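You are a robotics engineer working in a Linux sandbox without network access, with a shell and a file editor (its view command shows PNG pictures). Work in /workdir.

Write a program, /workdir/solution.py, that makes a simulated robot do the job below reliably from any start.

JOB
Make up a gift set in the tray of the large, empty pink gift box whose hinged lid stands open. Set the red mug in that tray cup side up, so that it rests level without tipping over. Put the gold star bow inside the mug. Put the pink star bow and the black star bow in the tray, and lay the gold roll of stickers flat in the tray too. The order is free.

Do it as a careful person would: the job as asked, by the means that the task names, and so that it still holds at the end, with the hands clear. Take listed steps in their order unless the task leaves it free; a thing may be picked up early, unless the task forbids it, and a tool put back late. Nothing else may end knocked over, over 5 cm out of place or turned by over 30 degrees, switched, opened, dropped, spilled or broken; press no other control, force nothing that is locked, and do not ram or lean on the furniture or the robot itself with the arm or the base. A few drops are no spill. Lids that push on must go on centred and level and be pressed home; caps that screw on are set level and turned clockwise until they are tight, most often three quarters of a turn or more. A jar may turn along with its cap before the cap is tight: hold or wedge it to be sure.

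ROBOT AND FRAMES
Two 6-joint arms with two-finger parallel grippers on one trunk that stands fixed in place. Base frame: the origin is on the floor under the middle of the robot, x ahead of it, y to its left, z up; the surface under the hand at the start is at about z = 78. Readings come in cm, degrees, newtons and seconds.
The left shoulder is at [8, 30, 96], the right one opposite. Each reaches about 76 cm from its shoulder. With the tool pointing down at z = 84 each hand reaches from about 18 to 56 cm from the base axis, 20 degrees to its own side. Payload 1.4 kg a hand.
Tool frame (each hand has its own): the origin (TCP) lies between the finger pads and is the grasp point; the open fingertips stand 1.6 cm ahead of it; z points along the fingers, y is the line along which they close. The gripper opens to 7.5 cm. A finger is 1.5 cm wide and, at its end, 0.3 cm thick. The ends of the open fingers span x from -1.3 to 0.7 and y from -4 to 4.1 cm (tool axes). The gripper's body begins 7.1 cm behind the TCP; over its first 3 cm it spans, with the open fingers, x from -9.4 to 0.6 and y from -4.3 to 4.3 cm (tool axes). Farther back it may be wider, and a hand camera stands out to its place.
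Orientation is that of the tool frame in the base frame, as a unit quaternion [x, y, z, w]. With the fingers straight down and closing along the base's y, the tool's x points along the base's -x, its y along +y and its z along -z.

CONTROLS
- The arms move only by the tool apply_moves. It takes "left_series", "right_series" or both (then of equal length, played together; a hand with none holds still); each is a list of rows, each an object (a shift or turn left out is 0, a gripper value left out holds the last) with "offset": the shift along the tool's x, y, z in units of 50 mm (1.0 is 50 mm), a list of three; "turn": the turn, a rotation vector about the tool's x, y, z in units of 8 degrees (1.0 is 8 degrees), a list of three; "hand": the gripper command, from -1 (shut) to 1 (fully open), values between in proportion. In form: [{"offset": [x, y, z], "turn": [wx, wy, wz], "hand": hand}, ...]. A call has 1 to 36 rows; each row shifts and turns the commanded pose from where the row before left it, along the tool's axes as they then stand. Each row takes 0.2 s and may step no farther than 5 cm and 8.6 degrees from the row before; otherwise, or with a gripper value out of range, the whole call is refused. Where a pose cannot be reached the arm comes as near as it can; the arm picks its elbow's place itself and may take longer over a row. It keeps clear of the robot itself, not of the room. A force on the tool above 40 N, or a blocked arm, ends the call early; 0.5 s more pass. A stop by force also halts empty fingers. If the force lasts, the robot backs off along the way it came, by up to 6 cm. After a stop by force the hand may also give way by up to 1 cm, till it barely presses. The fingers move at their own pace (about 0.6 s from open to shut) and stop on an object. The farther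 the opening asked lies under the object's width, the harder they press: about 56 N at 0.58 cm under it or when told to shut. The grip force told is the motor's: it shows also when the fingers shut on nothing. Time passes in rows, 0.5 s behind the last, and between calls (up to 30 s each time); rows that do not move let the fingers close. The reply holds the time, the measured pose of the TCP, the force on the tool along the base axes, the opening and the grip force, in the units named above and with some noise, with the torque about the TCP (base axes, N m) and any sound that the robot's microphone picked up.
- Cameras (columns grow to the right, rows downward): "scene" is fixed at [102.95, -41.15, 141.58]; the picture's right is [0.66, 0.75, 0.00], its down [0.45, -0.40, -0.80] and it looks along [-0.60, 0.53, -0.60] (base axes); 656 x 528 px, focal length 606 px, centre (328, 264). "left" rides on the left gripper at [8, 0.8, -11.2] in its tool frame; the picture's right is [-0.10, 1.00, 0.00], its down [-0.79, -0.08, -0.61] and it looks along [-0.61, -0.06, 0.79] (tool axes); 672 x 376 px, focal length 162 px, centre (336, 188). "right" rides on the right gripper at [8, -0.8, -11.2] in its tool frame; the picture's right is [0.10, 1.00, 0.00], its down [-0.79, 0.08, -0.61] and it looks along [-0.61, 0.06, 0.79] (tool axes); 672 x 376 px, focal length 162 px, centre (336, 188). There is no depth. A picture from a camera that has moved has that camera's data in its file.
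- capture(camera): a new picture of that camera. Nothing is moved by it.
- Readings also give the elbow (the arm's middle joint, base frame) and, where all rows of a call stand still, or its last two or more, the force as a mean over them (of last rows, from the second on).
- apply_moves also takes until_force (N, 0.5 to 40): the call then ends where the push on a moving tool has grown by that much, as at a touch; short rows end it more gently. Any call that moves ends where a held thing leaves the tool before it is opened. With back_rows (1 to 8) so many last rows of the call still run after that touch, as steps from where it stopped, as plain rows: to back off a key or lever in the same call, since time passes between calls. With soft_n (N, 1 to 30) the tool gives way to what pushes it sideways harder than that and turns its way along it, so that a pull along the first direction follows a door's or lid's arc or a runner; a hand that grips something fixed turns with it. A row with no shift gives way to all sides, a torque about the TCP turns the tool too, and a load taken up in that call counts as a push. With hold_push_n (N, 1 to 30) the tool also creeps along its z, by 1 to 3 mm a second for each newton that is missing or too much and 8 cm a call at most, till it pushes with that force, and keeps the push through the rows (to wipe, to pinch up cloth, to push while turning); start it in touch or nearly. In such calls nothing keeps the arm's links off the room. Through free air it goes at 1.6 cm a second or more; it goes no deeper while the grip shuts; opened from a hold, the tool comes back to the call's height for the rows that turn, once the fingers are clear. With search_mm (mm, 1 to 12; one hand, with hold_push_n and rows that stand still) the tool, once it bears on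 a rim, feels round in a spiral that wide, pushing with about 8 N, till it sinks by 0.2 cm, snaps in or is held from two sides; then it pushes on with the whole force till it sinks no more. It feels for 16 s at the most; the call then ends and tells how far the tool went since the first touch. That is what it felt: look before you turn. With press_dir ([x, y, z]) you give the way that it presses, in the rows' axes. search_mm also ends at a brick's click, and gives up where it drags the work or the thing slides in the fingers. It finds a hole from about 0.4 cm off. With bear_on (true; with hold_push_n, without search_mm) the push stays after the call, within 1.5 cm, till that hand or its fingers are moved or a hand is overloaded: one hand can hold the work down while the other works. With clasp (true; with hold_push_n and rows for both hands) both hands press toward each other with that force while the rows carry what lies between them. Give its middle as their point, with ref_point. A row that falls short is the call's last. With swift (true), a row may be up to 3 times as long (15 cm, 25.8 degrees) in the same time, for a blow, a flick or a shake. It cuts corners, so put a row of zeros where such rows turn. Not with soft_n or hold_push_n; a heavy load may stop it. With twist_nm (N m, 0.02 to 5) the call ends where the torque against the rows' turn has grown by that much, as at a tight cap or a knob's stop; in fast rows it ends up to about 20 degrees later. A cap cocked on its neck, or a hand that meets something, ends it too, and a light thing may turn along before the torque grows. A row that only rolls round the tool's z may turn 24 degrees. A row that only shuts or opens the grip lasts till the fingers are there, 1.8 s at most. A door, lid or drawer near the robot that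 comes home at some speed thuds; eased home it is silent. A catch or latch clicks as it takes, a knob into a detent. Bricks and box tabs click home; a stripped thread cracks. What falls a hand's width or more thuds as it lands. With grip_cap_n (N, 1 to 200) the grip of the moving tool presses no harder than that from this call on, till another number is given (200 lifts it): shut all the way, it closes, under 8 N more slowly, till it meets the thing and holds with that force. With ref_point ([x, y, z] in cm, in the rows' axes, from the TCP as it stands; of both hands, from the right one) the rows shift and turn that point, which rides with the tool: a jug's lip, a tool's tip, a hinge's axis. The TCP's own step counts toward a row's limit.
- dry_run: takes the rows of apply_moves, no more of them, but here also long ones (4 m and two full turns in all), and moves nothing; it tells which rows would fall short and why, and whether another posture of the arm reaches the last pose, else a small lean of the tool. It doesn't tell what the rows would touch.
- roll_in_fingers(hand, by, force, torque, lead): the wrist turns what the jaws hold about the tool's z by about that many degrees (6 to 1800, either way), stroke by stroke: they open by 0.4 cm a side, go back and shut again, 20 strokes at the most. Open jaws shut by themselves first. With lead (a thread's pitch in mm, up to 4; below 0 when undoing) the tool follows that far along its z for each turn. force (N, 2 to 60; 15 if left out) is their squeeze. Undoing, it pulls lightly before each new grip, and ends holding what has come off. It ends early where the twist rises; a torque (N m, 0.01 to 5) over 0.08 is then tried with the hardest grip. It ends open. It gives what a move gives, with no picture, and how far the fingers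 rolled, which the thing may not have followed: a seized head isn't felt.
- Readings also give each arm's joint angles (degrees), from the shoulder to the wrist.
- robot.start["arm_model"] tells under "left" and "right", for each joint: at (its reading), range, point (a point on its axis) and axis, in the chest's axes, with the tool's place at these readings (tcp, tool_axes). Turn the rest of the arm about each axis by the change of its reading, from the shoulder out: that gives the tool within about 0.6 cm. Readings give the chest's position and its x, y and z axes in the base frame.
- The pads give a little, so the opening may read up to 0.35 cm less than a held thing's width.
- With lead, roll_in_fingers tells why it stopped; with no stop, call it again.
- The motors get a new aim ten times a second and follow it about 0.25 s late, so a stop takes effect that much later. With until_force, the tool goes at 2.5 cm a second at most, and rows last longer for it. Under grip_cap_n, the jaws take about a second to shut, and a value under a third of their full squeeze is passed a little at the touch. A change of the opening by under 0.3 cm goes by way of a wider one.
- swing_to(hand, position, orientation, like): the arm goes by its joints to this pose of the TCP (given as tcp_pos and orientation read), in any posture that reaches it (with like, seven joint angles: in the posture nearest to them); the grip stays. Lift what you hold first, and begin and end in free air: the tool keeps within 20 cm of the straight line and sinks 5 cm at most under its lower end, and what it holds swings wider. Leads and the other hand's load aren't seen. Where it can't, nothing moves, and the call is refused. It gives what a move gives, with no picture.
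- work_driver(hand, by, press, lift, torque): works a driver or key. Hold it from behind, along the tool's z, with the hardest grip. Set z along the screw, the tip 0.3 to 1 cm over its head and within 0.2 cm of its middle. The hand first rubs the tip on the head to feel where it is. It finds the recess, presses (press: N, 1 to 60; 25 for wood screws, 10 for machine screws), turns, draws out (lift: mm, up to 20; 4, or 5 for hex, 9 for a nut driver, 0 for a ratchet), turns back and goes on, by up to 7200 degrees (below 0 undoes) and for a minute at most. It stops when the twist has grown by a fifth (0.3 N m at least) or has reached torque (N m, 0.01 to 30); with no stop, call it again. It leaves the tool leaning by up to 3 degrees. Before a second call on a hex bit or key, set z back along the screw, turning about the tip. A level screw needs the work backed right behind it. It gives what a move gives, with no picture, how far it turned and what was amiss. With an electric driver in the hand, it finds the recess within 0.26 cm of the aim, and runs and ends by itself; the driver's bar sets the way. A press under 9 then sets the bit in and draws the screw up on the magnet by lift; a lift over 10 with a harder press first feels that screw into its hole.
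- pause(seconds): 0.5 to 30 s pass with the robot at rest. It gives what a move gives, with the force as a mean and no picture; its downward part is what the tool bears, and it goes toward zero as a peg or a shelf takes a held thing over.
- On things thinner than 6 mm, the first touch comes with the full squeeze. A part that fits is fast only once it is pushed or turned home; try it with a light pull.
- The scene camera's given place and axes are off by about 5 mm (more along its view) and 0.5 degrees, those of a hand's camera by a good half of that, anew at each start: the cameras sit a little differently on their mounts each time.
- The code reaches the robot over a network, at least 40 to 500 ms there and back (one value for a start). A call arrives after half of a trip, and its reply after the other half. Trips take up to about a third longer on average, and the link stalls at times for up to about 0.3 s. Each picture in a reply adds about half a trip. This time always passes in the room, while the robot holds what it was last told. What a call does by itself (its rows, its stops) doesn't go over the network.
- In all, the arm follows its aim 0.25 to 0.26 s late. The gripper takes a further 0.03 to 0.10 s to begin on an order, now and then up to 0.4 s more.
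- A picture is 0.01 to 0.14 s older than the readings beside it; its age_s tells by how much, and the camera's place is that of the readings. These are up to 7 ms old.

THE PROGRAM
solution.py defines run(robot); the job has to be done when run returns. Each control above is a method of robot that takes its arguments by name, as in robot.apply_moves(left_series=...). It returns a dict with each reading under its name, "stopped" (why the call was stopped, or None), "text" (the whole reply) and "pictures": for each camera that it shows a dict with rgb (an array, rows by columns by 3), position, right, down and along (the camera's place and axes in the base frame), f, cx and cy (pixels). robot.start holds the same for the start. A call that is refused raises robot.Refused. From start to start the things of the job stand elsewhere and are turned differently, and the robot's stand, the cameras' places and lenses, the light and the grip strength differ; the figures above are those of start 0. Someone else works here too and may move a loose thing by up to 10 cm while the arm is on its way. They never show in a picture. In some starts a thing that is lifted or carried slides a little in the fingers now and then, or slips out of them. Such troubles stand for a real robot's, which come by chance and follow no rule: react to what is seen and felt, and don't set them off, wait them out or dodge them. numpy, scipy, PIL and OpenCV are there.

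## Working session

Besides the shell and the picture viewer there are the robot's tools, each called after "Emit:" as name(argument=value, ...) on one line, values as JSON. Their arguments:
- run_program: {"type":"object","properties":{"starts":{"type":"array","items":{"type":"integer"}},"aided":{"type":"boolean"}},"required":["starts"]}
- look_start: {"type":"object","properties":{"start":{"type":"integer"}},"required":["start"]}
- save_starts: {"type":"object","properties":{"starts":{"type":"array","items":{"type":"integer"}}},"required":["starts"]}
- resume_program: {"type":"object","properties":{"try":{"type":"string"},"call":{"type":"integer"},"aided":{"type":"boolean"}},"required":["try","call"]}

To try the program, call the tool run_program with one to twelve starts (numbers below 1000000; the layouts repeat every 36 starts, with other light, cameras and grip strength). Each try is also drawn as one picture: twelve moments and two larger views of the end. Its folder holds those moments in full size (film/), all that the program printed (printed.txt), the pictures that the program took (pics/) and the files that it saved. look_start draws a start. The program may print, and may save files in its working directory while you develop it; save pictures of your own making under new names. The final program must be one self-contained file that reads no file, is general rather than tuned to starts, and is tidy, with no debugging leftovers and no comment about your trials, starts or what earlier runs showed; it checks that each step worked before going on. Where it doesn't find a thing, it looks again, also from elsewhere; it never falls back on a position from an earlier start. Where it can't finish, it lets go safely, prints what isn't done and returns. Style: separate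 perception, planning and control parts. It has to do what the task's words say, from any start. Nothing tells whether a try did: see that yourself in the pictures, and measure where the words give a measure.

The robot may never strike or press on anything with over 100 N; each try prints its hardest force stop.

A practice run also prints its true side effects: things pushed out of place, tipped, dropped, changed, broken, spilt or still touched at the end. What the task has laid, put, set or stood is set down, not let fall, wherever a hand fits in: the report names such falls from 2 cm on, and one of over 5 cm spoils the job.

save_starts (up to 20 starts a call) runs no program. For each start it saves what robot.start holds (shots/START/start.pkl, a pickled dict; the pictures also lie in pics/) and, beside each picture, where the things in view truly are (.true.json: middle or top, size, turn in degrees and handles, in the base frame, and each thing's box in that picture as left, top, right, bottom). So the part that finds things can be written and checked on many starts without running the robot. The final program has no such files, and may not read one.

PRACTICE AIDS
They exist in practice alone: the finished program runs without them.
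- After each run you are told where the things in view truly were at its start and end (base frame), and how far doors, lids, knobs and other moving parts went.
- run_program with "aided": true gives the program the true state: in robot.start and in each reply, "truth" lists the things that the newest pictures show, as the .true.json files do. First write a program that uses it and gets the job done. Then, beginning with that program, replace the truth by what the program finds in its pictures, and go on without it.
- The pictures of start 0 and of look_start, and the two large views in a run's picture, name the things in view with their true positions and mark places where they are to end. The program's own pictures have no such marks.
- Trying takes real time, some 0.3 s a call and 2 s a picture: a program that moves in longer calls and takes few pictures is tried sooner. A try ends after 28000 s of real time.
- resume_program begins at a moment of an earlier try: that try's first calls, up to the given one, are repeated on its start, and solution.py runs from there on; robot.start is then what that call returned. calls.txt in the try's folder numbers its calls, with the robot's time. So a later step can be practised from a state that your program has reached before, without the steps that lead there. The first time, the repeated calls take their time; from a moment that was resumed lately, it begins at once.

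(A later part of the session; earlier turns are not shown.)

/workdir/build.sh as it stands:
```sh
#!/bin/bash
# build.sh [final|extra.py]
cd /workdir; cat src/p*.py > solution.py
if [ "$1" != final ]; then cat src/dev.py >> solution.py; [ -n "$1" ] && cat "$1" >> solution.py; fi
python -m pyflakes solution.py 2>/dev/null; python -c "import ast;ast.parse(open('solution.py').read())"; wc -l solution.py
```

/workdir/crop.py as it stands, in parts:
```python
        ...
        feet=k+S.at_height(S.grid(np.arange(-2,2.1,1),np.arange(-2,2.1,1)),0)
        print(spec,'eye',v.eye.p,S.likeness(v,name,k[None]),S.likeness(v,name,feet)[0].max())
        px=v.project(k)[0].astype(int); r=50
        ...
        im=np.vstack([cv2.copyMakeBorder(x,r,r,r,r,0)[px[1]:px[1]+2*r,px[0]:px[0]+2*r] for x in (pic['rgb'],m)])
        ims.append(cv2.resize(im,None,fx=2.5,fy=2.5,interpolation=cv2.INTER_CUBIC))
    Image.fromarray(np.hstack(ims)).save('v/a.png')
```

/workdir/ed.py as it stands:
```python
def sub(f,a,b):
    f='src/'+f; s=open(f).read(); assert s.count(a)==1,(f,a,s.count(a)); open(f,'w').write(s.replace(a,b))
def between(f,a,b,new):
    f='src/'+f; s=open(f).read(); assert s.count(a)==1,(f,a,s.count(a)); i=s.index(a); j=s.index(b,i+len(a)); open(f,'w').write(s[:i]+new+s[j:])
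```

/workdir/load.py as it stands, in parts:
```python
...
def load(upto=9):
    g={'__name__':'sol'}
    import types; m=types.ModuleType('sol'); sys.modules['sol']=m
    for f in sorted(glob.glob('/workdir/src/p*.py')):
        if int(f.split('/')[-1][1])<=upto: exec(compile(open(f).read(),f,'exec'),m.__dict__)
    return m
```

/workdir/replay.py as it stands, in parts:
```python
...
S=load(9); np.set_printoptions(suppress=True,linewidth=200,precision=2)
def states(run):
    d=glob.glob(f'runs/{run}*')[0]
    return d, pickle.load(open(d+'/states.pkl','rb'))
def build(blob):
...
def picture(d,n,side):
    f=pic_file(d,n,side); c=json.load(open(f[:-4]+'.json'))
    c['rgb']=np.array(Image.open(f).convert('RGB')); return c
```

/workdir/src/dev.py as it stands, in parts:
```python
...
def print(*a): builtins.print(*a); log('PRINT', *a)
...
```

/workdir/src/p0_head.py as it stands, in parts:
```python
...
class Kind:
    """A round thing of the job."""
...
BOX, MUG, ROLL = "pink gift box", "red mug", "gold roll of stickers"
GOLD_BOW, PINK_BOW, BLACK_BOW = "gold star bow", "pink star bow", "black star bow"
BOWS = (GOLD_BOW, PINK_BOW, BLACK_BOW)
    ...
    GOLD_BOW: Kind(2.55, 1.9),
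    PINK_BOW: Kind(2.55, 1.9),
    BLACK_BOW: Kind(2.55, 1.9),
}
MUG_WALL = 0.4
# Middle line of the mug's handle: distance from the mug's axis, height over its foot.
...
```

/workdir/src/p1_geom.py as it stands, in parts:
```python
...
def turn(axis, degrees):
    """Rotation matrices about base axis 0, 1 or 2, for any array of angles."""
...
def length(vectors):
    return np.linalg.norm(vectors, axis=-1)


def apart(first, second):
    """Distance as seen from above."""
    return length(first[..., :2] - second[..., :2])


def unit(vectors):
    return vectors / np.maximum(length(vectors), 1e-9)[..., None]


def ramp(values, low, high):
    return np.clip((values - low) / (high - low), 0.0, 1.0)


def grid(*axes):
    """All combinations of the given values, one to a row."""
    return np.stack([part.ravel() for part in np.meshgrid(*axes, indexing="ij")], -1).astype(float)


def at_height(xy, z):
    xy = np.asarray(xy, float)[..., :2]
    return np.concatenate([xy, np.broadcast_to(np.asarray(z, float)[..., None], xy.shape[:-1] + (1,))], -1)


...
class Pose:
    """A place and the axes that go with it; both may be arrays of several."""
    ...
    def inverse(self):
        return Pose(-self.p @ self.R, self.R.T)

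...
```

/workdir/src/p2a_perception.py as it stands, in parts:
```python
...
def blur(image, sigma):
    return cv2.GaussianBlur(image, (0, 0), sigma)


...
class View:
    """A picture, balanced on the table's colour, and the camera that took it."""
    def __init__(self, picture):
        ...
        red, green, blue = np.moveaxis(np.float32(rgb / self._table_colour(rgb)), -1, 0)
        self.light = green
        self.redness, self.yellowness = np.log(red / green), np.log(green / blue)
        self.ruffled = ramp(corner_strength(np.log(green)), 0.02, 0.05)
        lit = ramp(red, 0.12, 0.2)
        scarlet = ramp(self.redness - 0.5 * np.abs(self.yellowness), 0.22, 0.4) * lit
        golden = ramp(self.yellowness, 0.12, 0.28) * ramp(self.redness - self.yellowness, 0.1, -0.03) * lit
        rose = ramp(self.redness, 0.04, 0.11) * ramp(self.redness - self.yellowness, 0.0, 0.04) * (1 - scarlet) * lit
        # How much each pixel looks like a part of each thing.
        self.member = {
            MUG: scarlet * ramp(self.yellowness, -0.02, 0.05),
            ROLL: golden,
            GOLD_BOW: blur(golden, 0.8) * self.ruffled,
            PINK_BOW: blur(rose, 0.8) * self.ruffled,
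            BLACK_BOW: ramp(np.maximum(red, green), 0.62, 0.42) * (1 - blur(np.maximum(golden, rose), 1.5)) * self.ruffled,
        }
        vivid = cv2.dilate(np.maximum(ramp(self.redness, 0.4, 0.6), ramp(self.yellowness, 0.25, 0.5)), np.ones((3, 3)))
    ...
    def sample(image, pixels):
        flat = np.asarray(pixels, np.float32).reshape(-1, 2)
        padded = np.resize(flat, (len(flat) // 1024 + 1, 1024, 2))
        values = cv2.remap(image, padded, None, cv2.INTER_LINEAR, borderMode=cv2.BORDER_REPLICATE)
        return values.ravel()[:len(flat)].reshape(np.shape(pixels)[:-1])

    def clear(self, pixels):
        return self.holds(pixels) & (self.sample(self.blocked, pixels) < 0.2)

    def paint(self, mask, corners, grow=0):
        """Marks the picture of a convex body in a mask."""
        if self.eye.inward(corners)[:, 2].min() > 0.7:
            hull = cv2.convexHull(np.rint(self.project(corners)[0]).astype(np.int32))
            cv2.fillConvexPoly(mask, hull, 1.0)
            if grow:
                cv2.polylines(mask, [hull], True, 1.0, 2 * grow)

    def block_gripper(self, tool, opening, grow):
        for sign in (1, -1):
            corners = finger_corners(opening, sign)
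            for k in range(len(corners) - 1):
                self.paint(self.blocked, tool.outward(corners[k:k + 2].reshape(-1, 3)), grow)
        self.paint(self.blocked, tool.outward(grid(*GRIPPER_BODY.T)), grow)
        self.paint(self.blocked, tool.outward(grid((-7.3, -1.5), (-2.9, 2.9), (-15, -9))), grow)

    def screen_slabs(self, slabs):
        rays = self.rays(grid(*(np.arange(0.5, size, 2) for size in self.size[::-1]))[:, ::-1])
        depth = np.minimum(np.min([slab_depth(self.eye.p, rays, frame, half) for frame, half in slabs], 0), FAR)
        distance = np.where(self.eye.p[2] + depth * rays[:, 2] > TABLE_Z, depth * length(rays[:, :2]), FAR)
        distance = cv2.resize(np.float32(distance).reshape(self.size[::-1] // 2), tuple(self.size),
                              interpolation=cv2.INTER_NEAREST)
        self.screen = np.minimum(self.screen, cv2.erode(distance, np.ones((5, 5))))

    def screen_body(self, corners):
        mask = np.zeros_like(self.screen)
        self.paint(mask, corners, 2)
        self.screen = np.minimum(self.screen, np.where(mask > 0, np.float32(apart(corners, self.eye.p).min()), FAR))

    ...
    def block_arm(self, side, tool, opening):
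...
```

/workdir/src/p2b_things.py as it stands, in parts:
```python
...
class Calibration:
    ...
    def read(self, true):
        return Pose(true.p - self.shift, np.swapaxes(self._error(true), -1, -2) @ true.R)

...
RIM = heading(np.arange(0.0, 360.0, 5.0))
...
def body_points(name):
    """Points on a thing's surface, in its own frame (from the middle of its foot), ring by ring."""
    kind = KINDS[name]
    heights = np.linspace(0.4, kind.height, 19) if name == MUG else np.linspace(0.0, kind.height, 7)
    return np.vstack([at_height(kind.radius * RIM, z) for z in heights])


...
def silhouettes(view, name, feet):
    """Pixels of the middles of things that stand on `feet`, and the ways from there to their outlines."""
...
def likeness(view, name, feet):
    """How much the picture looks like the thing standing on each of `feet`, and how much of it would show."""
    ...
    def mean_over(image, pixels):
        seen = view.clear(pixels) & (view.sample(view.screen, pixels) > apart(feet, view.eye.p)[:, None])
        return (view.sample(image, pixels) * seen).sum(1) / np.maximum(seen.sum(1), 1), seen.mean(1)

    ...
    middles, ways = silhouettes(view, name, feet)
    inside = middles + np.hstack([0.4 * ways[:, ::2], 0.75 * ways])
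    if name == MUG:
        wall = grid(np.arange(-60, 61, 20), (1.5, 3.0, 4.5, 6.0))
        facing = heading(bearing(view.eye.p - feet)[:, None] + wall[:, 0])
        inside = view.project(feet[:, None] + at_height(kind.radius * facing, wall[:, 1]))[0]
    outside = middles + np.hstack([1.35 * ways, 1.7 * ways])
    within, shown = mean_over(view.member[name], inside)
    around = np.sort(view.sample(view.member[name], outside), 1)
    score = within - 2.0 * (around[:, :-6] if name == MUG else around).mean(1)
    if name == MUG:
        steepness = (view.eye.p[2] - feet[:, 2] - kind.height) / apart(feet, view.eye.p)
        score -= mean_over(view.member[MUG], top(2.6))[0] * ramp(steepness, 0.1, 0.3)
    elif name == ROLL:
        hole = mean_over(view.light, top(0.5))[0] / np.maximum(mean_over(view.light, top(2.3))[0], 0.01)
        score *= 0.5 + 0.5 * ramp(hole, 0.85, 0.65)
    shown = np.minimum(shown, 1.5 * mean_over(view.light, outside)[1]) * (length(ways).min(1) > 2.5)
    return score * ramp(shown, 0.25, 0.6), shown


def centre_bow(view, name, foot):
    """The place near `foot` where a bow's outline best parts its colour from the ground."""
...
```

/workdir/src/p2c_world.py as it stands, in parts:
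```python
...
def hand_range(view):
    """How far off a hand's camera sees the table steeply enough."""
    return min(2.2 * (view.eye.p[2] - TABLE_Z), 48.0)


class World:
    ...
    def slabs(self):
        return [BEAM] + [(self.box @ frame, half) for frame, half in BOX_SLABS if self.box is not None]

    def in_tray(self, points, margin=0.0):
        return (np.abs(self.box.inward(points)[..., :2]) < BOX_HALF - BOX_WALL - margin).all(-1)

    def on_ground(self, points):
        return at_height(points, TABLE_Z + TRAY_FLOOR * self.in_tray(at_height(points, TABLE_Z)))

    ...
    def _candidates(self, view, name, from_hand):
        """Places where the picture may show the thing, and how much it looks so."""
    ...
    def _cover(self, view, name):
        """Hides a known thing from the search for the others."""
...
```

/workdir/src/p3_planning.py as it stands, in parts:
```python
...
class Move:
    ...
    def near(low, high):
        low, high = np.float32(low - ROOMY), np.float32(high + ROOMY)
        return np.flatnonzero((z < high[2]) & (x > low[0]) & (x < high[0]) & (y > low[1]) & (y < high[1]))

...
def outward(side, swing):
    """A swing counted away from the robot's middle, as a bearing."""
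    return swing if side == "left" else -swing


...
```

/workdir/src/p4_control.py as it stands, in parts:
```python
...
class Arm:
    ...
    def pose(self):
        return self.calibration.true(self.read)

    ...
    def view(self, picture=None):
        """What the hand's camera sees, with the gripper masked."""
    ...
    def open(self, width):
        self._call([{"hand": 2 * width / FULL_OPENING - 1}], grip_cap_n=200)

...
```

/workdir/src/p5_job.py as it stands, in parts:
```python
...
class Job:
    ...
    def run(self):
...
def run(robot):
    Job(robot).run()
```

```bash
cd /workdir && cat > bowset.py <<'E'
# cache of labelled views
from crop import *
import os,re
def items(run):
    d,st=states(run); B=None; last={}
    ok={int(m[0]) for m in re.findall(r'LOOK \[(\d+)\] (left|right) True',open(d+'/log.txt').read())}
    for n,side,b,a,T in st:
        if not T: continue
        W,A,g=build(a)
        bx=[t for t in T if t['name']=='large magnetic gift box']
        if bx: B=S.Pose(S.at_height(np.array(bx[0]['centre']),78.),S.turn(2,bx[0]['yaw']+90))
        if n==0 and side!='scene': continue
        X=W.box@B.inverse()
        bows=[X.outward(np.array(t['centre'])) for t in T if t['name']=='star bow']
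        lab={}
        for name in S.BOWS:
            if name==W.held or (name==S.GOLD_BOW and W.bow_let_go is not None): lab[name]='none'
            elif name in W.things:
                c=[p for p in bows if S.apart(p,W.things[name].p)<4.5 and p[2]<80.5]
                if c: last[name]=min(c,key=lambda p:S.apart(p,W.things[name].p))
                if name in last and S.apart(last[name],W.things[name].p)<4.5: lab[name]=last[name]
        yield d,n,side,W,A,g,lab,n in ok
def make_view(d,n,side,W,A,g):
    pic=picture(d,n,side); v=S.View(pic)
    if side=='scene':
        for s,a in A.items(): v.block_arm(s,a.pose,a.opening)
    else:
        arm=A[side]; v.eye=arm.pose@arm.calibration.mount; v.block_gripper(arm.pose,arm.opening,2)
        if g is not None and W.held: v.paint(v.blocked,(arm.pose@g).outward(S.body_points(W.held)),6)
    v.screen_slabs(W.slabs())
    for foot,radius,top in S.POSTS: v.screen_body(np.vstack([S.at_height(foot+radius*S.RIM[::9],z) for z in (83.,top)]))
    return v
E
cat > t_bows.py <<'E'
from bowset import *
from multiprocessing import Pool
def work(run):
    out=[]
    for d,n,side,W,A,g,lab,sure in items(run):
        if run.startswith('009') and n%2: continue
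        v=make_view(d,n,side,W,A,g); W.bow_let_go=None
        for name in S.KINDS:
            if name in lab:
                feet,score=W._candidates(v,name,side!='scene')[:2]
                t=lab[name]; near=np.zeros(len(feet),bool) if isinstance(t,str) else S.apart(feet,t)<4.5
                if not isinstance(t,str):
                    shown=S.likeness(v,name,W.on_ground(t)[None])[1][0]; away=S.apart(t,v.eye.p)
                    if shown>0.8 and (side=='scene' or away<S.hand_range(v)):
                        out.append(('T',run,n,side,name,score[near].max() if near.any() else -1,t[0],t[1],away,bool(W.in_tray(t))))
                far=np.ones(len(feet),bool) if isinstance(t,str) else S.apart(feet,t)>7
                if far.any():
                    k=np.where(far,score,-9).argmax(); out.append(('F',run,n,side,name,score[k],feet[k,0],feet[k,1],S.apart(feet[k],v.eye.p),False))
            if name in W.things: W._cover(v,name)
    return out
if __name__=='__main__':
    runs=[r.split('/')[1] for p in sys.argv[1:] for r in sorted(glob.glob(f'runs/{p}*')) if os.path.exists(r+'/states.pkl')]
    R=sum(Pool(2).map(work,runs,1),[]); pickle.dump(R,open('v/bows.pkl','wb'))
    for name in S.BOWS:
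        for cam in ('scene','hand'):
            sel=[r for r in R if r[4]==name and (r[3]=='scene')==(cam=='scene')]
            T=sorted([r for r in sel if r[0]=='T'],key=lambda r:r[5]); F=sorted([r for r in sel if r[0]=='F'],key=lambda r:-r[5])
            f=lambda r:f"{r[1]},{r[2]},{name[0]},{r[6]:.1f},{r[7]:.1f}({r[5]:.2f})"
            print(name,cam,len(T),'T pct',np.percentile([r[5] for r in T],[2,10,50]),'F>.6',sum(r[5]>.6 for r in F),'F>.45',sum(r[5]>.45 for r in F))
            print('   worstT',*map(f,T[:5])); print('   worstF',*map(f,F[:4]))
E
time python t_bows.py 009_start0 009_start1 012 013
```

```text
gold star bow scene 15 T pct [0.66 0.71 0.87] F>.6 0 F>.45 1
   worstT 013_start14,0,g,48.9,24.5(0.65) 012_start3,0,g,49.0,19.7(0.69) 013_start9,0,g,49.0,26.2(0.74) 013_start14,11,g,50.9,17.4(0.75) 013_start2,0,g,45.5,24.0(0.84)
   worstF 009_start1,240,g,64.0,-19.0(0.55) 012_start1,189,g,78.0,8.0(0.29) 009_start1,330,g,78.0,8.0(0.28) 012_start1,193,g,78.0,8.0(0.27)
gold star bow hand 35 T pct [-1.    0.81  0.88] F>.6 9 F>.45 20
   worstT 013_start4,37,g,63.7,3.7(-1.00) 013_start4,42,g,63.7,3.7(-1.00) 009_start1,6,g,50.9,8.6(0.79) 012_start3,13,g,49.0,19.7(0.81) 009_start0,6,g,40.2,43.2(0.82)
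   worstF 009_start1,260,g,66.0,-19.0(0.83) 012_start1,172,g,78.0,16.0(0.78) 009_start0,844,g,83.0,26.0(0.78) 009_start0,532,g,82.0,26.0(0.76)
pink star bow scene 93 T pct [0.74 0.83 0.9 ] F>.6 0 F>.45 15
   worstT 012_start1,89,p,61.3,-10.6(0.71) 013_start15,118,p,72.4,-36.9(0.73) 013_start15,153,p,72.4,-36.9(0.74) 013_start15,155,p,72.4,-36.9(0.76) 013_start9,210,p,74.0,-32.3(0.80)
   worstF 009_start1,150,p,61.0,-30.0(0.53) 012_start3,333,p,88.0,58.0(0.50) 012_start3,119,p,88.0,58.0(0.50) 012_start3,169,p,88.0,58.0(0.50)
pink star bow hand 111 T pct [0.29 0.45 0.91] F>.6 6 F>.45 27
   worstT 009_start1,174,p,72.5,-29.4(0.01) 009_start0,502,p,68.2,-19.1(0.29) 009_start0,336,p,68.2,-19.1(0.29) 009_start0,500,p,68.2,-19.1(0.30) 012_start0,154,p,68.4,-19.1(0.33)
   worstF 012_start1,195,p,73.0,-26.0(0.74) 009_start1,322,p,63.0,-29.0(0.74) 009_start0,378,p,64.0,-13.0(0.70) 009_start0,380,p,64.0,-13.0(0.68)
black star bow scene 107 T pct [0.38 0.54 0.85] F>.6 0 F>.45 11
   worstT 013_start8,100,b,18.8,13.9(0.34) 013_start8,68,b,18.8,13.9(0.35) 013_start8,89,b,18.8,13.9(0.37) 009_start0,230,b,63.4,-13.3(0.50) 009_start0,394,b,63.4,-13.3(0.51)
   worstF 013_start2,162,b,16.0,24.0(0.60) 013_start2,63,b,16.0,24.0(0.58) 013_start2,0,b,16.0,24.0(0.58) 013_start2,131,b,16.0,24.0(0.58)
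black star bow hand 60 T pct [0.38 0.7  0.93] F>.6 2 F>.45 12
   worstT 013_start8,179,b,56.6,-24.7(0.33) 013_start8,191,b,56.6,-24.7(0.34) 012_start0,102,b,30.4,27.7(0.56) 013_start8,159,b,56.6,-24.7(0.59) 009_start1,174,b,61.4,-29.1(0.63)
   worstF 009_start1,258,b,18.0,29.0(0.69) 012_start0,30,b,48.0,-9.0(0.67) 013_start2,111,b,23.0,27.0(0.59) 013_start4,80,b,34.0,17.0(0.59)
real	1m51.329s
user	3m29.757s
sys	0m3.993s
```

```bash
cd /workdir && python - <<'E'
import re
s=open('crop.py').read()
s=s.replace("ims.append(cv2.resize(im,None,fx=2.5,fy=2.5,","ims.append(cv2.resize(im,None,fx=1.5,fy=1.5,").replace("Image.fromarray(np.hstack(ims)).save","ims+=[ims[0]*0]*(-len(ims)%8 if len(ims)>8 else 0); Image.fromarray(np.vstack([np.hstack(ims[i:i+8]) for i in range(0,len(ims),8)])).save").replace("        print(spec,","        if len(sys.argv)<8: print(spec,")
open('crop.py','w').write(s)
E
python crop.py 009_start1,260,g,66.0,-19.0 012_start1,172,g,78.0,16.0 009_start0,844,g,83.0,26.0 009_start1,174,p,72.5,-29.4 009_start0,502,p,68.2,-19.1 012_start0,154,p,68.4,-19.1 012_start1,195,p,73.0,-26.0 009_start0,378,p,64.0,-13.0 013_start8,100,b,18.8,13.9 009_start0,230,b,63.4,-13.3 013_start2,162,b,16.0,24.0 013_start8,179,b,56.6,-24.7 012_start0,102,b,30.4,27.7 009_start1,258,b,18.0,29.0 012_start0,30,b,48.0,-9.0 013_start2,111,b,23.0,27.0
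```

```text
(no output)
```

View /workdir/v/a.png

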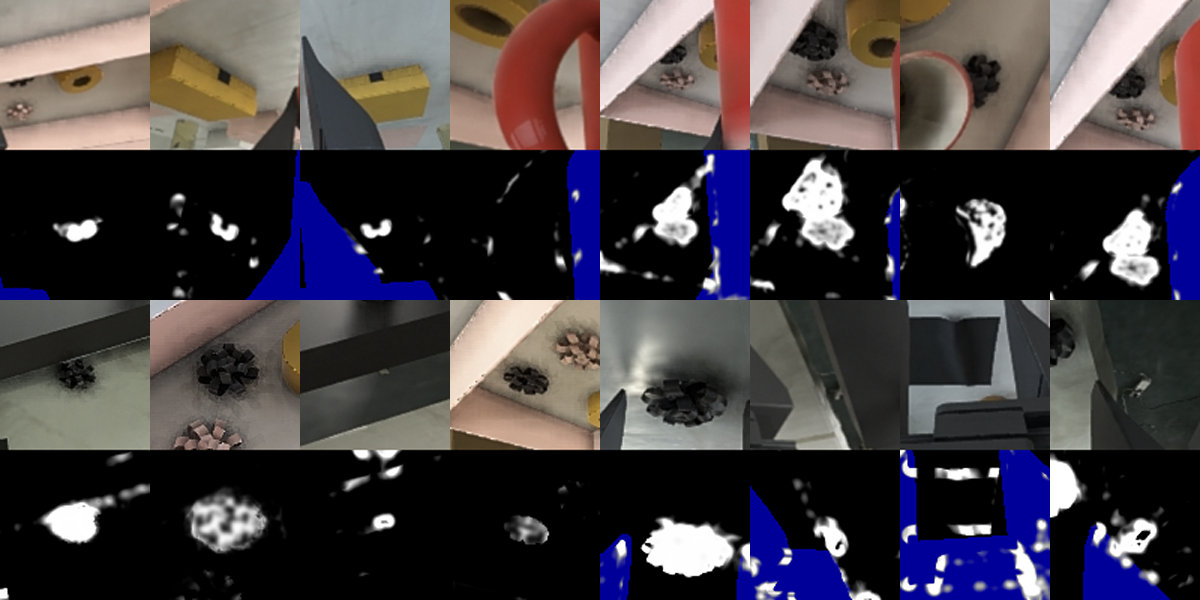

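```bash
cd /workdir && cat > t_feat.py <<'E'
from bowset import *
from multiprocessing import Pool
R=pickle.load(open('v/bows.pkl','rb'))
def work(run):
    out=[]
    for d,n,side,W,A,g,lab,sure in items(run):
        mine=[r for r in R if r[1]==run and r[2]==n and r[3]==side and (r[0]=='T' or r[5]>0.45)]
        if not mine or (n%3 and all(r[0]=='T' for r in mine)): continue
        v=make_view(d,n,side,W,A,g); red=v.light*np.exp(v.redness)
        for r in mine:
            foot=W.on_ground(np.array([r[6],r[7],0.]))
            if r[0]=='T':
                if r[5]<0.3: continue
                foot=W.things[r[4]].p if side!='scene' and r[8]<30 else S.centre_bow(v,r[4],S.centre_bow(v,r[4],foot))
            m,w=S.silhouettes(v,r[4],foot[None]); i=(m+np.hstack([.4*w[:,::2],.75*w]))[0]; o=(m+np.hstack([1.35*w,1.7*w]))[0]
            i=i[v.clear(i)]; o=o[v.clear(o)]
            if len(i)<5 or len(o)<5: continue
            sm=v.sample
            out.append((r,[sm(red,i).mean(),sm(v.light,i).mean(),sm(v.redness,i).mean(),sm(v.yellowness,i).mean(),sm(v.ruffled,i).mean(),np.percentile(sm(red,o),35),np.median(sm(v.redness,o)),np.percentile(sm(v.yellowness,o),65),np.percentile(sm(S.blur(red,1.5),i),20),np.percentile(sm(S.blur(red,1.5),i),80)]))
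    return out
if __name__=='__main__':
    F=sum(Pool(2).map(work,sorted({r[1] for r in R}),1),[]); pickle.dump(F,open('v/feat.pkl','wb'))
    print('red light redness yellow ruffled | ring red35 redness yellow65 | softred20 80')
    for name in S.BOWS:
        for k in 'TF':
            X=np.array([f for r,f in F if r[4]==name and r[0]==k]); print(name,k,len(X)); print(np.percentile(X,[0,5,50,95,100],0))
E
time python t_feat.py
```

```text
red light redness yellow ruffled | ring red35 redness yellow65 | softred20 80
gold star bow T 28
[[ 0.48  0.39  0.16  0.28  0.95  0.71 -0.01 -0.01  0.37  0.57]
 [ 0.5   0.4   0.17  0.33  0.96  0.74 -0.   -0.01  0.4   0.6 ]
 [ 0.65  0.52  0.21  0.53  1.    0.92  0.    0.01  0.49  0.77]
 [ 0.73  0.61  0.23  0.68  1.    1.05  0.01  0.05  0.63  0.91]
 [ 0.81  0.65  0.24  0.71  1.    1.09  0.02  0.05  0.66  0.94]]
gold star bow F 21
[[0.18 0.14 0.12 0.29 0.55 0.42 0.1  0.07 0.12 0.24]
 [0.22 0.17 0.12 0.3  0.59 0.45 0.1  0.08 0.19 0.26]
 [0.7  0.58 0.19 0.5  0.9  0.88 0.19 0.61 0.52 0.86]
 [0.8  0.68 0.37 0.69 1.   0.98 0.23 0.68 0.74 1.02]
 [0.94 0.79 0.45 0.69 1.   1.03 0.23 0.68 0.84 1.09]]
pink star bow T 107
[[ 0.48  0.39  0.12  0.01  0.68  0.57 -0.03 -0.01  0.32  0.59]
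 [ 0.53  0.42  0.14  0.02  0.96  0.59  0.   -0.    0.38  0.65]
 [ 0.69  0.56  0.2   0.07  1.    0.81  0.07  0.04  0.52  0.83]
 [ 0.98  0.77  0.26  0.13  1.    1.05  0.15  0.1   0.89  1.06]
 [ 1.11  0.88  0.28  0.16  1.    1.2   0.16  0.13  0.99  1.19]]
pink star bow F 42
[[ 0.24  0.22  0.09 -0.02  0.33  0.51  0.08  0.01  0.16  0.31]
 [ 0.28  0.25  0.12 -0.02  0.54  0.65  0.09  0.01  0.17  0.41]
 [ 0.66  0.56  0.17  0.06  0.77  0.83  0.15  0.07  0.45  0.79]
 [ 1.11  0.97  0.18  0.1   1.    1.27  0.18  0.11  0.82  1.86]
 [ 1.2   1.04  0.2   0.12  1.    1.28  0.18  0.12  0.86  2.26]]
black star bow T 84
[[ 0.11  0.11 -0.05 -0.07  0.92  0.43 -0.04 -0.    0.07  0.16]
 [ 0.14  0.13 -0.03 -0.03  0.99  0.51 -0.01  0.    0.1   0.19]
 [ 0.23  0.23  0.01  0.02  1.    0.74 -0.    0.04  0.17  0.3 ]
 [ 0.31  0.28  0.13  0.08  1.    0.86  0.12  0.09  0.24  0.4 ]
 [ 0.33  0.33  0.14  0.12  1.    0.94  0.15  0.13  0.32  0.47]]
black star bow F 23
[[ 0.19  0.18 -0.07 -0.03  0.32  0.16 -0.11 -0.02  0.15  0.26]
 [ 0.23  0.18 -0.06 -0.03  0.43  0.18 -0.11 -0.02  0.17  0.28]
 [ 0.3   0.3  -0.    0.01  0.59  0.22 -0.01  0.    0.21  0.34]
 [ 0.44  0.44  0.23  0.13  0.95  0.9   0.02  0.05  0.3   0.69]
 [ 0.7   0.6   0.24  0.13  1.    1.02  0.16  0.52  0.31  1.01]]
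real	0m34.451s
user	1m3.670s
sys	0m1.230s
```

```bash
cd /workdir && python - <<'E'
from ed import *
between('p2a_perception.py','        # How much each pixel looks like a part of each thing.','        vivid =','''        dim = ramp(blur(red, 2.0), 0.45, 0.3)
        self.ground = ramp(red, 0.3, 0.42) * ramp(self.yellowness, 0.4, 0.25)
        # How much each pixel looks like a part of each thing.
        self.member = {
            MUG: scarlet * ramp(self.yellowness, -0.02, 0.05),
            ROLL: golden,
            GOLD_BOW: blur(golden, 0.8) * self.ruffled,
            PINK_BOW: blur(rose, 0.8) * (1 - dim) * self.ruffled,
            BLACK_BOW: ramp(np.maximum(red, green), 0.6, 0.4) * ramp(blur(red, 2.5), 0.6, 0.45)
            * (1 - blur(np.maximum(golden, scarlet), 1.5)) * self.ruffled,
        }
''')
sub('p2b_things.py','''    shown = np.minimum(shown, 1.5 * mean_over(view.light, outside)[1]) * (length(ways).min(1) > 2.5)
''','''    ground, framed = mean_over(view.ground, outside)
    if name in BOWS:
        score *= ramp(ground, 0.35, 0.6)
    shown = np.minimum(shown, 1.5 * framed) * (length(ways).min(1) > 2.5)
''')
sub('p2b_things.py','''    around = np.sort(view.sample(view.member[name], outside), 1)
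    score = within - 2.0 * (around[:, :-6] if name == MUG else around).mean(1)
''','''    around = np.sort(view.sample(view.member[name], outside), 1)
    score = within - 2.0 * around[:, :-6 if name == MUG else -3].mean(1)
''')
E
./build.sh final; python t_bows.py 009_start0 009_start1 012 013
```

```text
1980 solution.py
gold star bow scene 15 T pct [0.66 0.71 0.87] F>.6 0 F>.45 1
   worstT 013_start14,0,g,48.9,24.5(0.65) 012_start3,0,g,49.0,19.7(0.69) 013_start9,0,g,49.0,26.2(0.74) 013_start14,11,g,50.9,17.4(0.75) 013_start2,0,g,45.5,24.0(0.84)
   worstF 009_start1,240,g,64.0,-19.0(0.57) 012_start1,189,g,76.0,8.0(0.27) 009_start1,330,g,76.0,8.0(0.27) 012_start1,193,g,76.0,8.0(0.26)
gold star bow hand 35 T pct [-1.    0.81  0.88] F>.6 4 F>.45 6
   worstT 013_start4,37,g,63.7,3.7(-1.00) 013_start4,42,g,63.7,3.7(-1.00) 009_start1,6,g,50.9,8.6(0.79) 012_start3,13,g,49.0,19.7(0.81) 009_start0,6,g,40.2,43.2(0.82)
   worstF 009_start1,260,g,66.0,-19.0(0.92) 009_start1,384,g,28.0,-46.0(0.79) 009_start1,322,g,28.0,-46.0(0.78) 009_start1,258,g,65.0,-20.0(0.78)
pink star bow scene 93 T pct [0.81 0.85 0.91] F>.6 0 F>.45 12
   worstT 013_start14,201,p,64.0,-29.4(0.80) 012_start1,89,p,61.3,-10.6(0.81) 013_start8,0,p,30.2,12.4(0.82) 013_start14,94,p,64.0,-29.4(0.82) 013_start14,203,p,64.0,-29.4(0.83)
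   worstF 012_start3,333,p,88.0,58.0(0.50) 012_start3,185,p,88.0,58.0(0.50) 012_start3,169,p,88.0,58.0(0.50) 012_start3,119,p,88.0,58.0(0.49)
pink star bow hand 111 T pct [0.4  0.59 0.9 ] F>.6 8 F>.45 14
   worstT 009_start1,174,p,72.5,-29.4(0.05) 013_start14,16,p,42.8,13.9(0.33) 009_start0,502,p,68.2,-19.1(0.40) 009_start0,500,p,68.2,-19.1(0.41) 009_start0,336,p,68.2,-19.1(0.43)
   worstF 009_start1,322,p,63.0,-29.0(0.80) 009_start1,284,p,79.0,39.0(0.79) 009_start1,346,p,79.0,39.0(0.78) 009_start1,384,p,63.0,-29.0(0.69)
black star bow scene 107 T pct [0.56 0.86 0.99] F>.6 0 F>.45 9
   worstT 013_start8,100,b,18.8,13.9(0.51) 013_start8,68,b,18.8,13.9(0.52) 013_start8,89,b,18.8,13.9(0.54) 012_start3,35,b,37.3,19.8(0.71) 013_start9,0,b,36.6,20.1(0.73)
   worstF 009_start1,114,b,18.0,64.0(0.52) 012_start0,133,b,15.0,44.0(0.47) 012_start0,91,b,15.0,44.0(0.46) 012_start0,170,b,15.0,44.0(0.46)
black star bow hand 60 T pct [0.85 0.87 0.97] F>.6 2 F>.45 12
   worstT 012_start0,102,b,30.4,27.7(0.83) 013_start4,90,b,37.3,-13.5(0.85) 013_start4,25,b,37.3,-13.5(0.85) 013_start9,177,b,36.6,20.1(0.85) 013_start8,179,b,56.6,-24.7(0.86)
   worstF 009_start1,258,b,18.0,28.0(0.78) 012_start3,232,b,68.0,51.0(0.62) 012_start3,218,b,68.0,51.0(0.56) 012_start3,220,b,68.0,51.0(0.53)
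```

```bash
cd /workdir && python crop.py 009_start1,384,g,28.0,-46.0 013_start14,16,p,42.8,13.9 009_start0,502,p,68.2,-19.1 009_start1,322,p,63.0,-29.0 009_start1,284,p,79.0,39.0 013_start8,100,b,18.8,13.9 009_start1,258,b,18.0,28.0 012_start3,232,b,68.0,51.0
```

```text
(no output)
```

View /workdir/v/a.png

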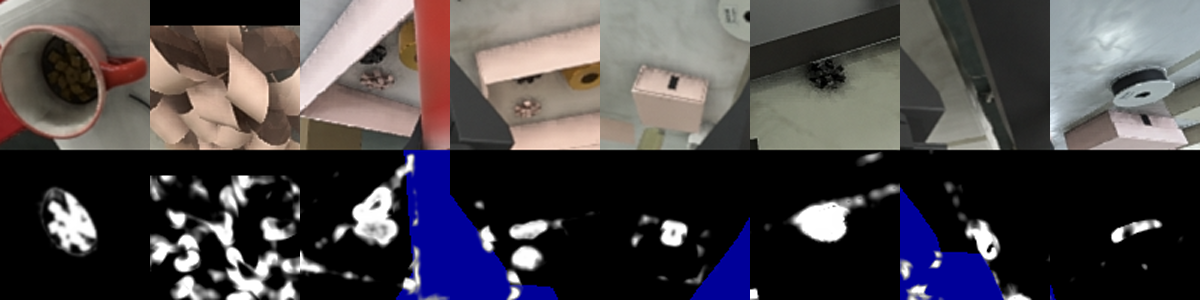

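```bash
cd /workdir && python - <<'E'
from ed import *
sub('p0_head.py','''    PINK_BOW: Kind(2.55, 1.9),
    BLACK_BOW: Kind(2.55, 1.9),
''','''    BLACK_BOW: Kind(2.55, 1.9),
    PINK_BOW: Kind(2.55, 1.9),
''')
E
./build.sh final; cat > t_size.py <<'E'
from bowset import *
from multiprocessing import Pool
def size_fit(v,name,foot,member):
    res=[]
    mid=foot+0.95*S.UP
    for sc in np.arange(0.76,1.25,0.03):
        f=v.eye.p+(mid-v.eye.p)*sc-0.95*S.UP
        sight=S.unit(mid-v.eye.p); a=S.unit(np.cross(sight,S.UP)); b=np.cross(a,sight)
        g=S.grid(*[np.linspace(-.5,.5,9)]*2); feet=f+g[:,:1]*a+g[:,1:]*b
        m,w=S.silhouettes(v,name,feet)
        px=m+np.hstack([s*w for s in (0.7,.82,.94,1.06,1.18,1.3)]); sg=np.repeat([1,1,1,-1,-1,-1],w.shape[1])
        score=(v.sample(member,px)*v.clear(px)*sg).mean(1); k=score.argmax(); res.append((score[k],sc,feet[k]))
    s=np.array([r[0] for r in res]); w=np.exp((s-s.max())/0.01); w/=w.sum()
    return s.max(),w@[r[1] for r in res],w@np.array([r[2] for r in res])
def work(run):
    out=[]
    for d,n,side,W,A,g,lab,sure in items(run):
        if side=='scene': continue
        for name,t in lab.items():
            if isinstance(t,str) or S.apart(t,A[side].pose.p)>6 or W.in_tray(t): continue
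            v=make_view(d,n,side,W,A,g); foot=W.things[name].p
            s,sc,f=size_fit(v,name,foot,v.member[name]-.5)
            out.append(f"{run} {n} {name[:4]} {int(sure)} d {S.length(foot-v.eye.p):.0f} h {v.eye.p[2]-78:.0f} score {s:.2f} scale {sc:.2f} dz {f[2]-78:+.2f} err old {S.apart(foot,t):.1f} new {S.apart(f,t):.1f}")
    return out
if __name__=='__main__':
    runs=[r.split('/')[1] for p in sys.argv[1:] for r in sorted(glob.glob(f'runs/{p}*')) if os.path.exists(r+'/states.pkl')]
    R=sum(Pool(2).map(work,runs,1),[])
    print('\n'.join(sorted([r for r in R if int(r.split()[5])<17],key=lambda r:(r.split()[2],int(r.split()[5])))))
E
python t_size.py 012 013
```

```text
1980 solution.py
012_start1 94 blac 0 d 16 h 8 score 0.43 scale 0.85 dz +1.24 err old 1.9 new 0.2
013_start15 95 blac 1 d 16 h 9 score 0.44 scale 0.97 dz +0.24 err old 0.2 new 0.5
012_start3 9 gold 1 d 15 h 7 score 0.37 scale 1.07 dz -0.43 err old 0.2 new 0.8
012_start3 13 gold 1 d 15 h 7 score 0.34 scale 1.07 dz -0.42 err old 0.3 new 1.1
013_start4 42 gold 0 d 15 h 6 score 0.12 scale 0.80 dz +1.38 err old 3.3 new 1.6
012_start1 6 gold 1 d 16 h 10 score 0.36 scale 1.06 dz -0.51 err old 0.1 new 0.9
013_start14 16 gold 0 d 16 h 7 score 0.34 scale 1.00 dz +0.03 err old 0.2 new 0.1
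013_start15 9 gold 0 d 16 h 8 score 0.35 scale 0.99 dz +0.08 err old 1.1 new 1.0
013_start4 37 gold 0 d 16 h 6 score 0.21 scale 0.81 dz +1.43 err old 3.3 new 1.5
013_start4 59 gold 1 d 16 h 9 score 0.38 scale 1.03 dz -0.21 err old 0.1 new 0.4
```

```bash
cd /workdir && sed -i 's/<17\],key/<26],key/' t_size.py && python t_size.py 012 013 | cut -c5- | awk '{printf "%s %s %s %s d%s h%s s%s sc%s dz%s o%s n%s\n",$1,$2,$3,$4,$6,$8,$10,$12,$14,$17,$19}' | column -c 200
```

```text
bash: column: command not found
```

```bash
cd /workdir && python t_size.py 012 013 | cut -c10- | awk '{printf "%s %s %s %s d%s h%s s%s sc%s o%s n%s\n",$1,$2,$3,$4,$6,$8,$10,$12,$17,$19}' | paste - - -
```

```text
1 94 blac 0 d16 h8 s0.43 sc0.85 o1.9 n0.2	15 95 blac 1 d16 h9 s0.44 sc0.97 o0.2 n0.5	0 102 blac 0 d17 h8 s0.39 sc0.90 o1.2 n0.8
3 94 blac 0 d17 h9 s0.42 sc0.98 o1.1 n1.2	14 105 blac 0 d17 h9 s0.43 sc0.91 o2.4 n1.7	14 110 blac 0 d17 h10 s0.44 sc0.90 o2.4 n1.5
9 183 blac 1 d17 h10 s0.43 sc1.03 o0.4 n0.0	0 97 blac 0 d18 h10 s0.42 sc0.90 o1.4 n0.8	14 100 blac 0 d18 h11 s0.43 sc0.93 o2.2 n1.5
2 111 blac 0 d18 h12 s0.42 sc0.96 o0.5 n0.8	8 137 blac 0 d18 h13 s0.45 sc0.91 o0.7 n1.2	8 106 blac 1 d19 h18 s0.27 sc1.04 o1.1 n1.3
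15 92 blac 1 d21 h17 s0.43 sc0.97 o0.4 n0.6	1 92 blac 0 d22 h16 s0.43 sc0.89 o1.9 n0.4	3 92 blac 0 d22 h17 s0.42 sc0.98 o0.9 n1.1
8 134 blac 1 d24 h22 s0.44 sc0.92 o0.8 n1.2	2 108 blac 1 d25 h20 s0.43 sc0.95 o0.4 n1.0	9 181 blac 1 d25 h18 s0.45 sc1.01 o0.2 n0.1
3 9 gold 1 d15 h7 s0.37 sc1.07 o0.2 n0.8	3 13 gold 1 d15 h7 s0.34 sc1.07 o0.3 n1.1	4 42 gold 0 d15 h6 s0.12 sc0.80 o3.3 n1.6
1 6 gold 1 d16 h10 s0.36 sc1.06 o0.1 n0.9	14 16 gold 0 d16 h7 s0.34 sc1.00 o0.2 n0.1	15 9 gold 0 d16 h8 s0.35 sc0.99 o1.1 n1.0
4 37 gold 0 d16 h6 s0.21 sc0.81 o3.3 n1.5	4 59 gold 1 d16 h9 s0.38 sc1.03 o0.1 n0.4	0 6 gold 1 d17 h12 s0.36 sc1.06 o0.3 n1.0
2 6 gold 0 d17 h11 s0.38 sc1.06 o0.4 n0.7	9 9 gold 1 d17 h11 s0.37 sc0.99 o0.6 n0.4	8 14 gold 1 d18 h15 s0.37 sc1.04 o0.1 n0.3
3 7 gold 1 d21 h16 s0.37 sc1.05 o0.1 n0.8	15 6 gold 0 d21 h16 s0.37 sc1.01 o1.0 n1.1	1 4 gold 1 d22 h18 s0.35 sc1.06 o0.1 n0.9
14 7 gold 1 d22 h17 s0.38 sc1.03 o0.0 n0.5	14 14 gold 1 d22 h16 s0.35 sc1.07 o0.4 n0.9	9 7 gold 1 d23 h19 s0.37 sc1.04 o0.3 n0.8
0 4 gold 1 d24 h20 s0.37 sc1.08 o0.3 n1.2	2 4 gold 1 d24 h19 s0.37 sc1.05 o0.4 n0.7	4 11 gold 0 d24 h15 s0.35 sc0.89 o3.3 n1.7
4 34 gold 0 d24 h14 s0.35 sc0.91 o3.3 n2.0	4 56 gold 1 d24 h17 s0.38 sc1.02 o0.3 n0.5	1 66 pink 0 d17 h11 s0.39 sc1.00 o1.8 n1.7
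3 66 pink 1 d17 h11 s0.38 sc1.02 o0.2 n0.1	15 67 pink 1 d17 h11 s0.35 sc1.02 o0.2 n0.3	2 69 pink 1 d17 h10 s0.37 sc1.06 o0.2 n0.7
8 73 pink 0 d17 h12 s0.36 sc0.97 o0.4 n0.3	9 77 pink 0 d17 h10 s0.39 sc1.04 o0.4 n0.4	0 66 pink 0 d18 h12 s0.33 sc1.00 o0.2 n0.2
14 71 pink 0 d18 h12 s0.35 sc1.01 o0.5 n0.6	9 74 pink 0 d22 h18 s0.36 sc1.06 o0.7 n1.3	15 64 pink 1 d23 h19 s0.37 sc1.04 o0.1 n0.5
2 66 pink 1 d23 h17 s0.40 sc1.03 o0.1 n0.4	8 71 pink 1 d23 h20 s0.34 sc0.99 o0.5 n0.4	0 63 pink 1 d24 h20 s0.34 sc1.02 o0.3 n0.3
3 64 pink 1 d24 h20 s0.36 sc1.02 o0.2 n0.3	1 63 pink 0 d25 h20 s0.39 sc1.00 o1.6 n1.7	
```

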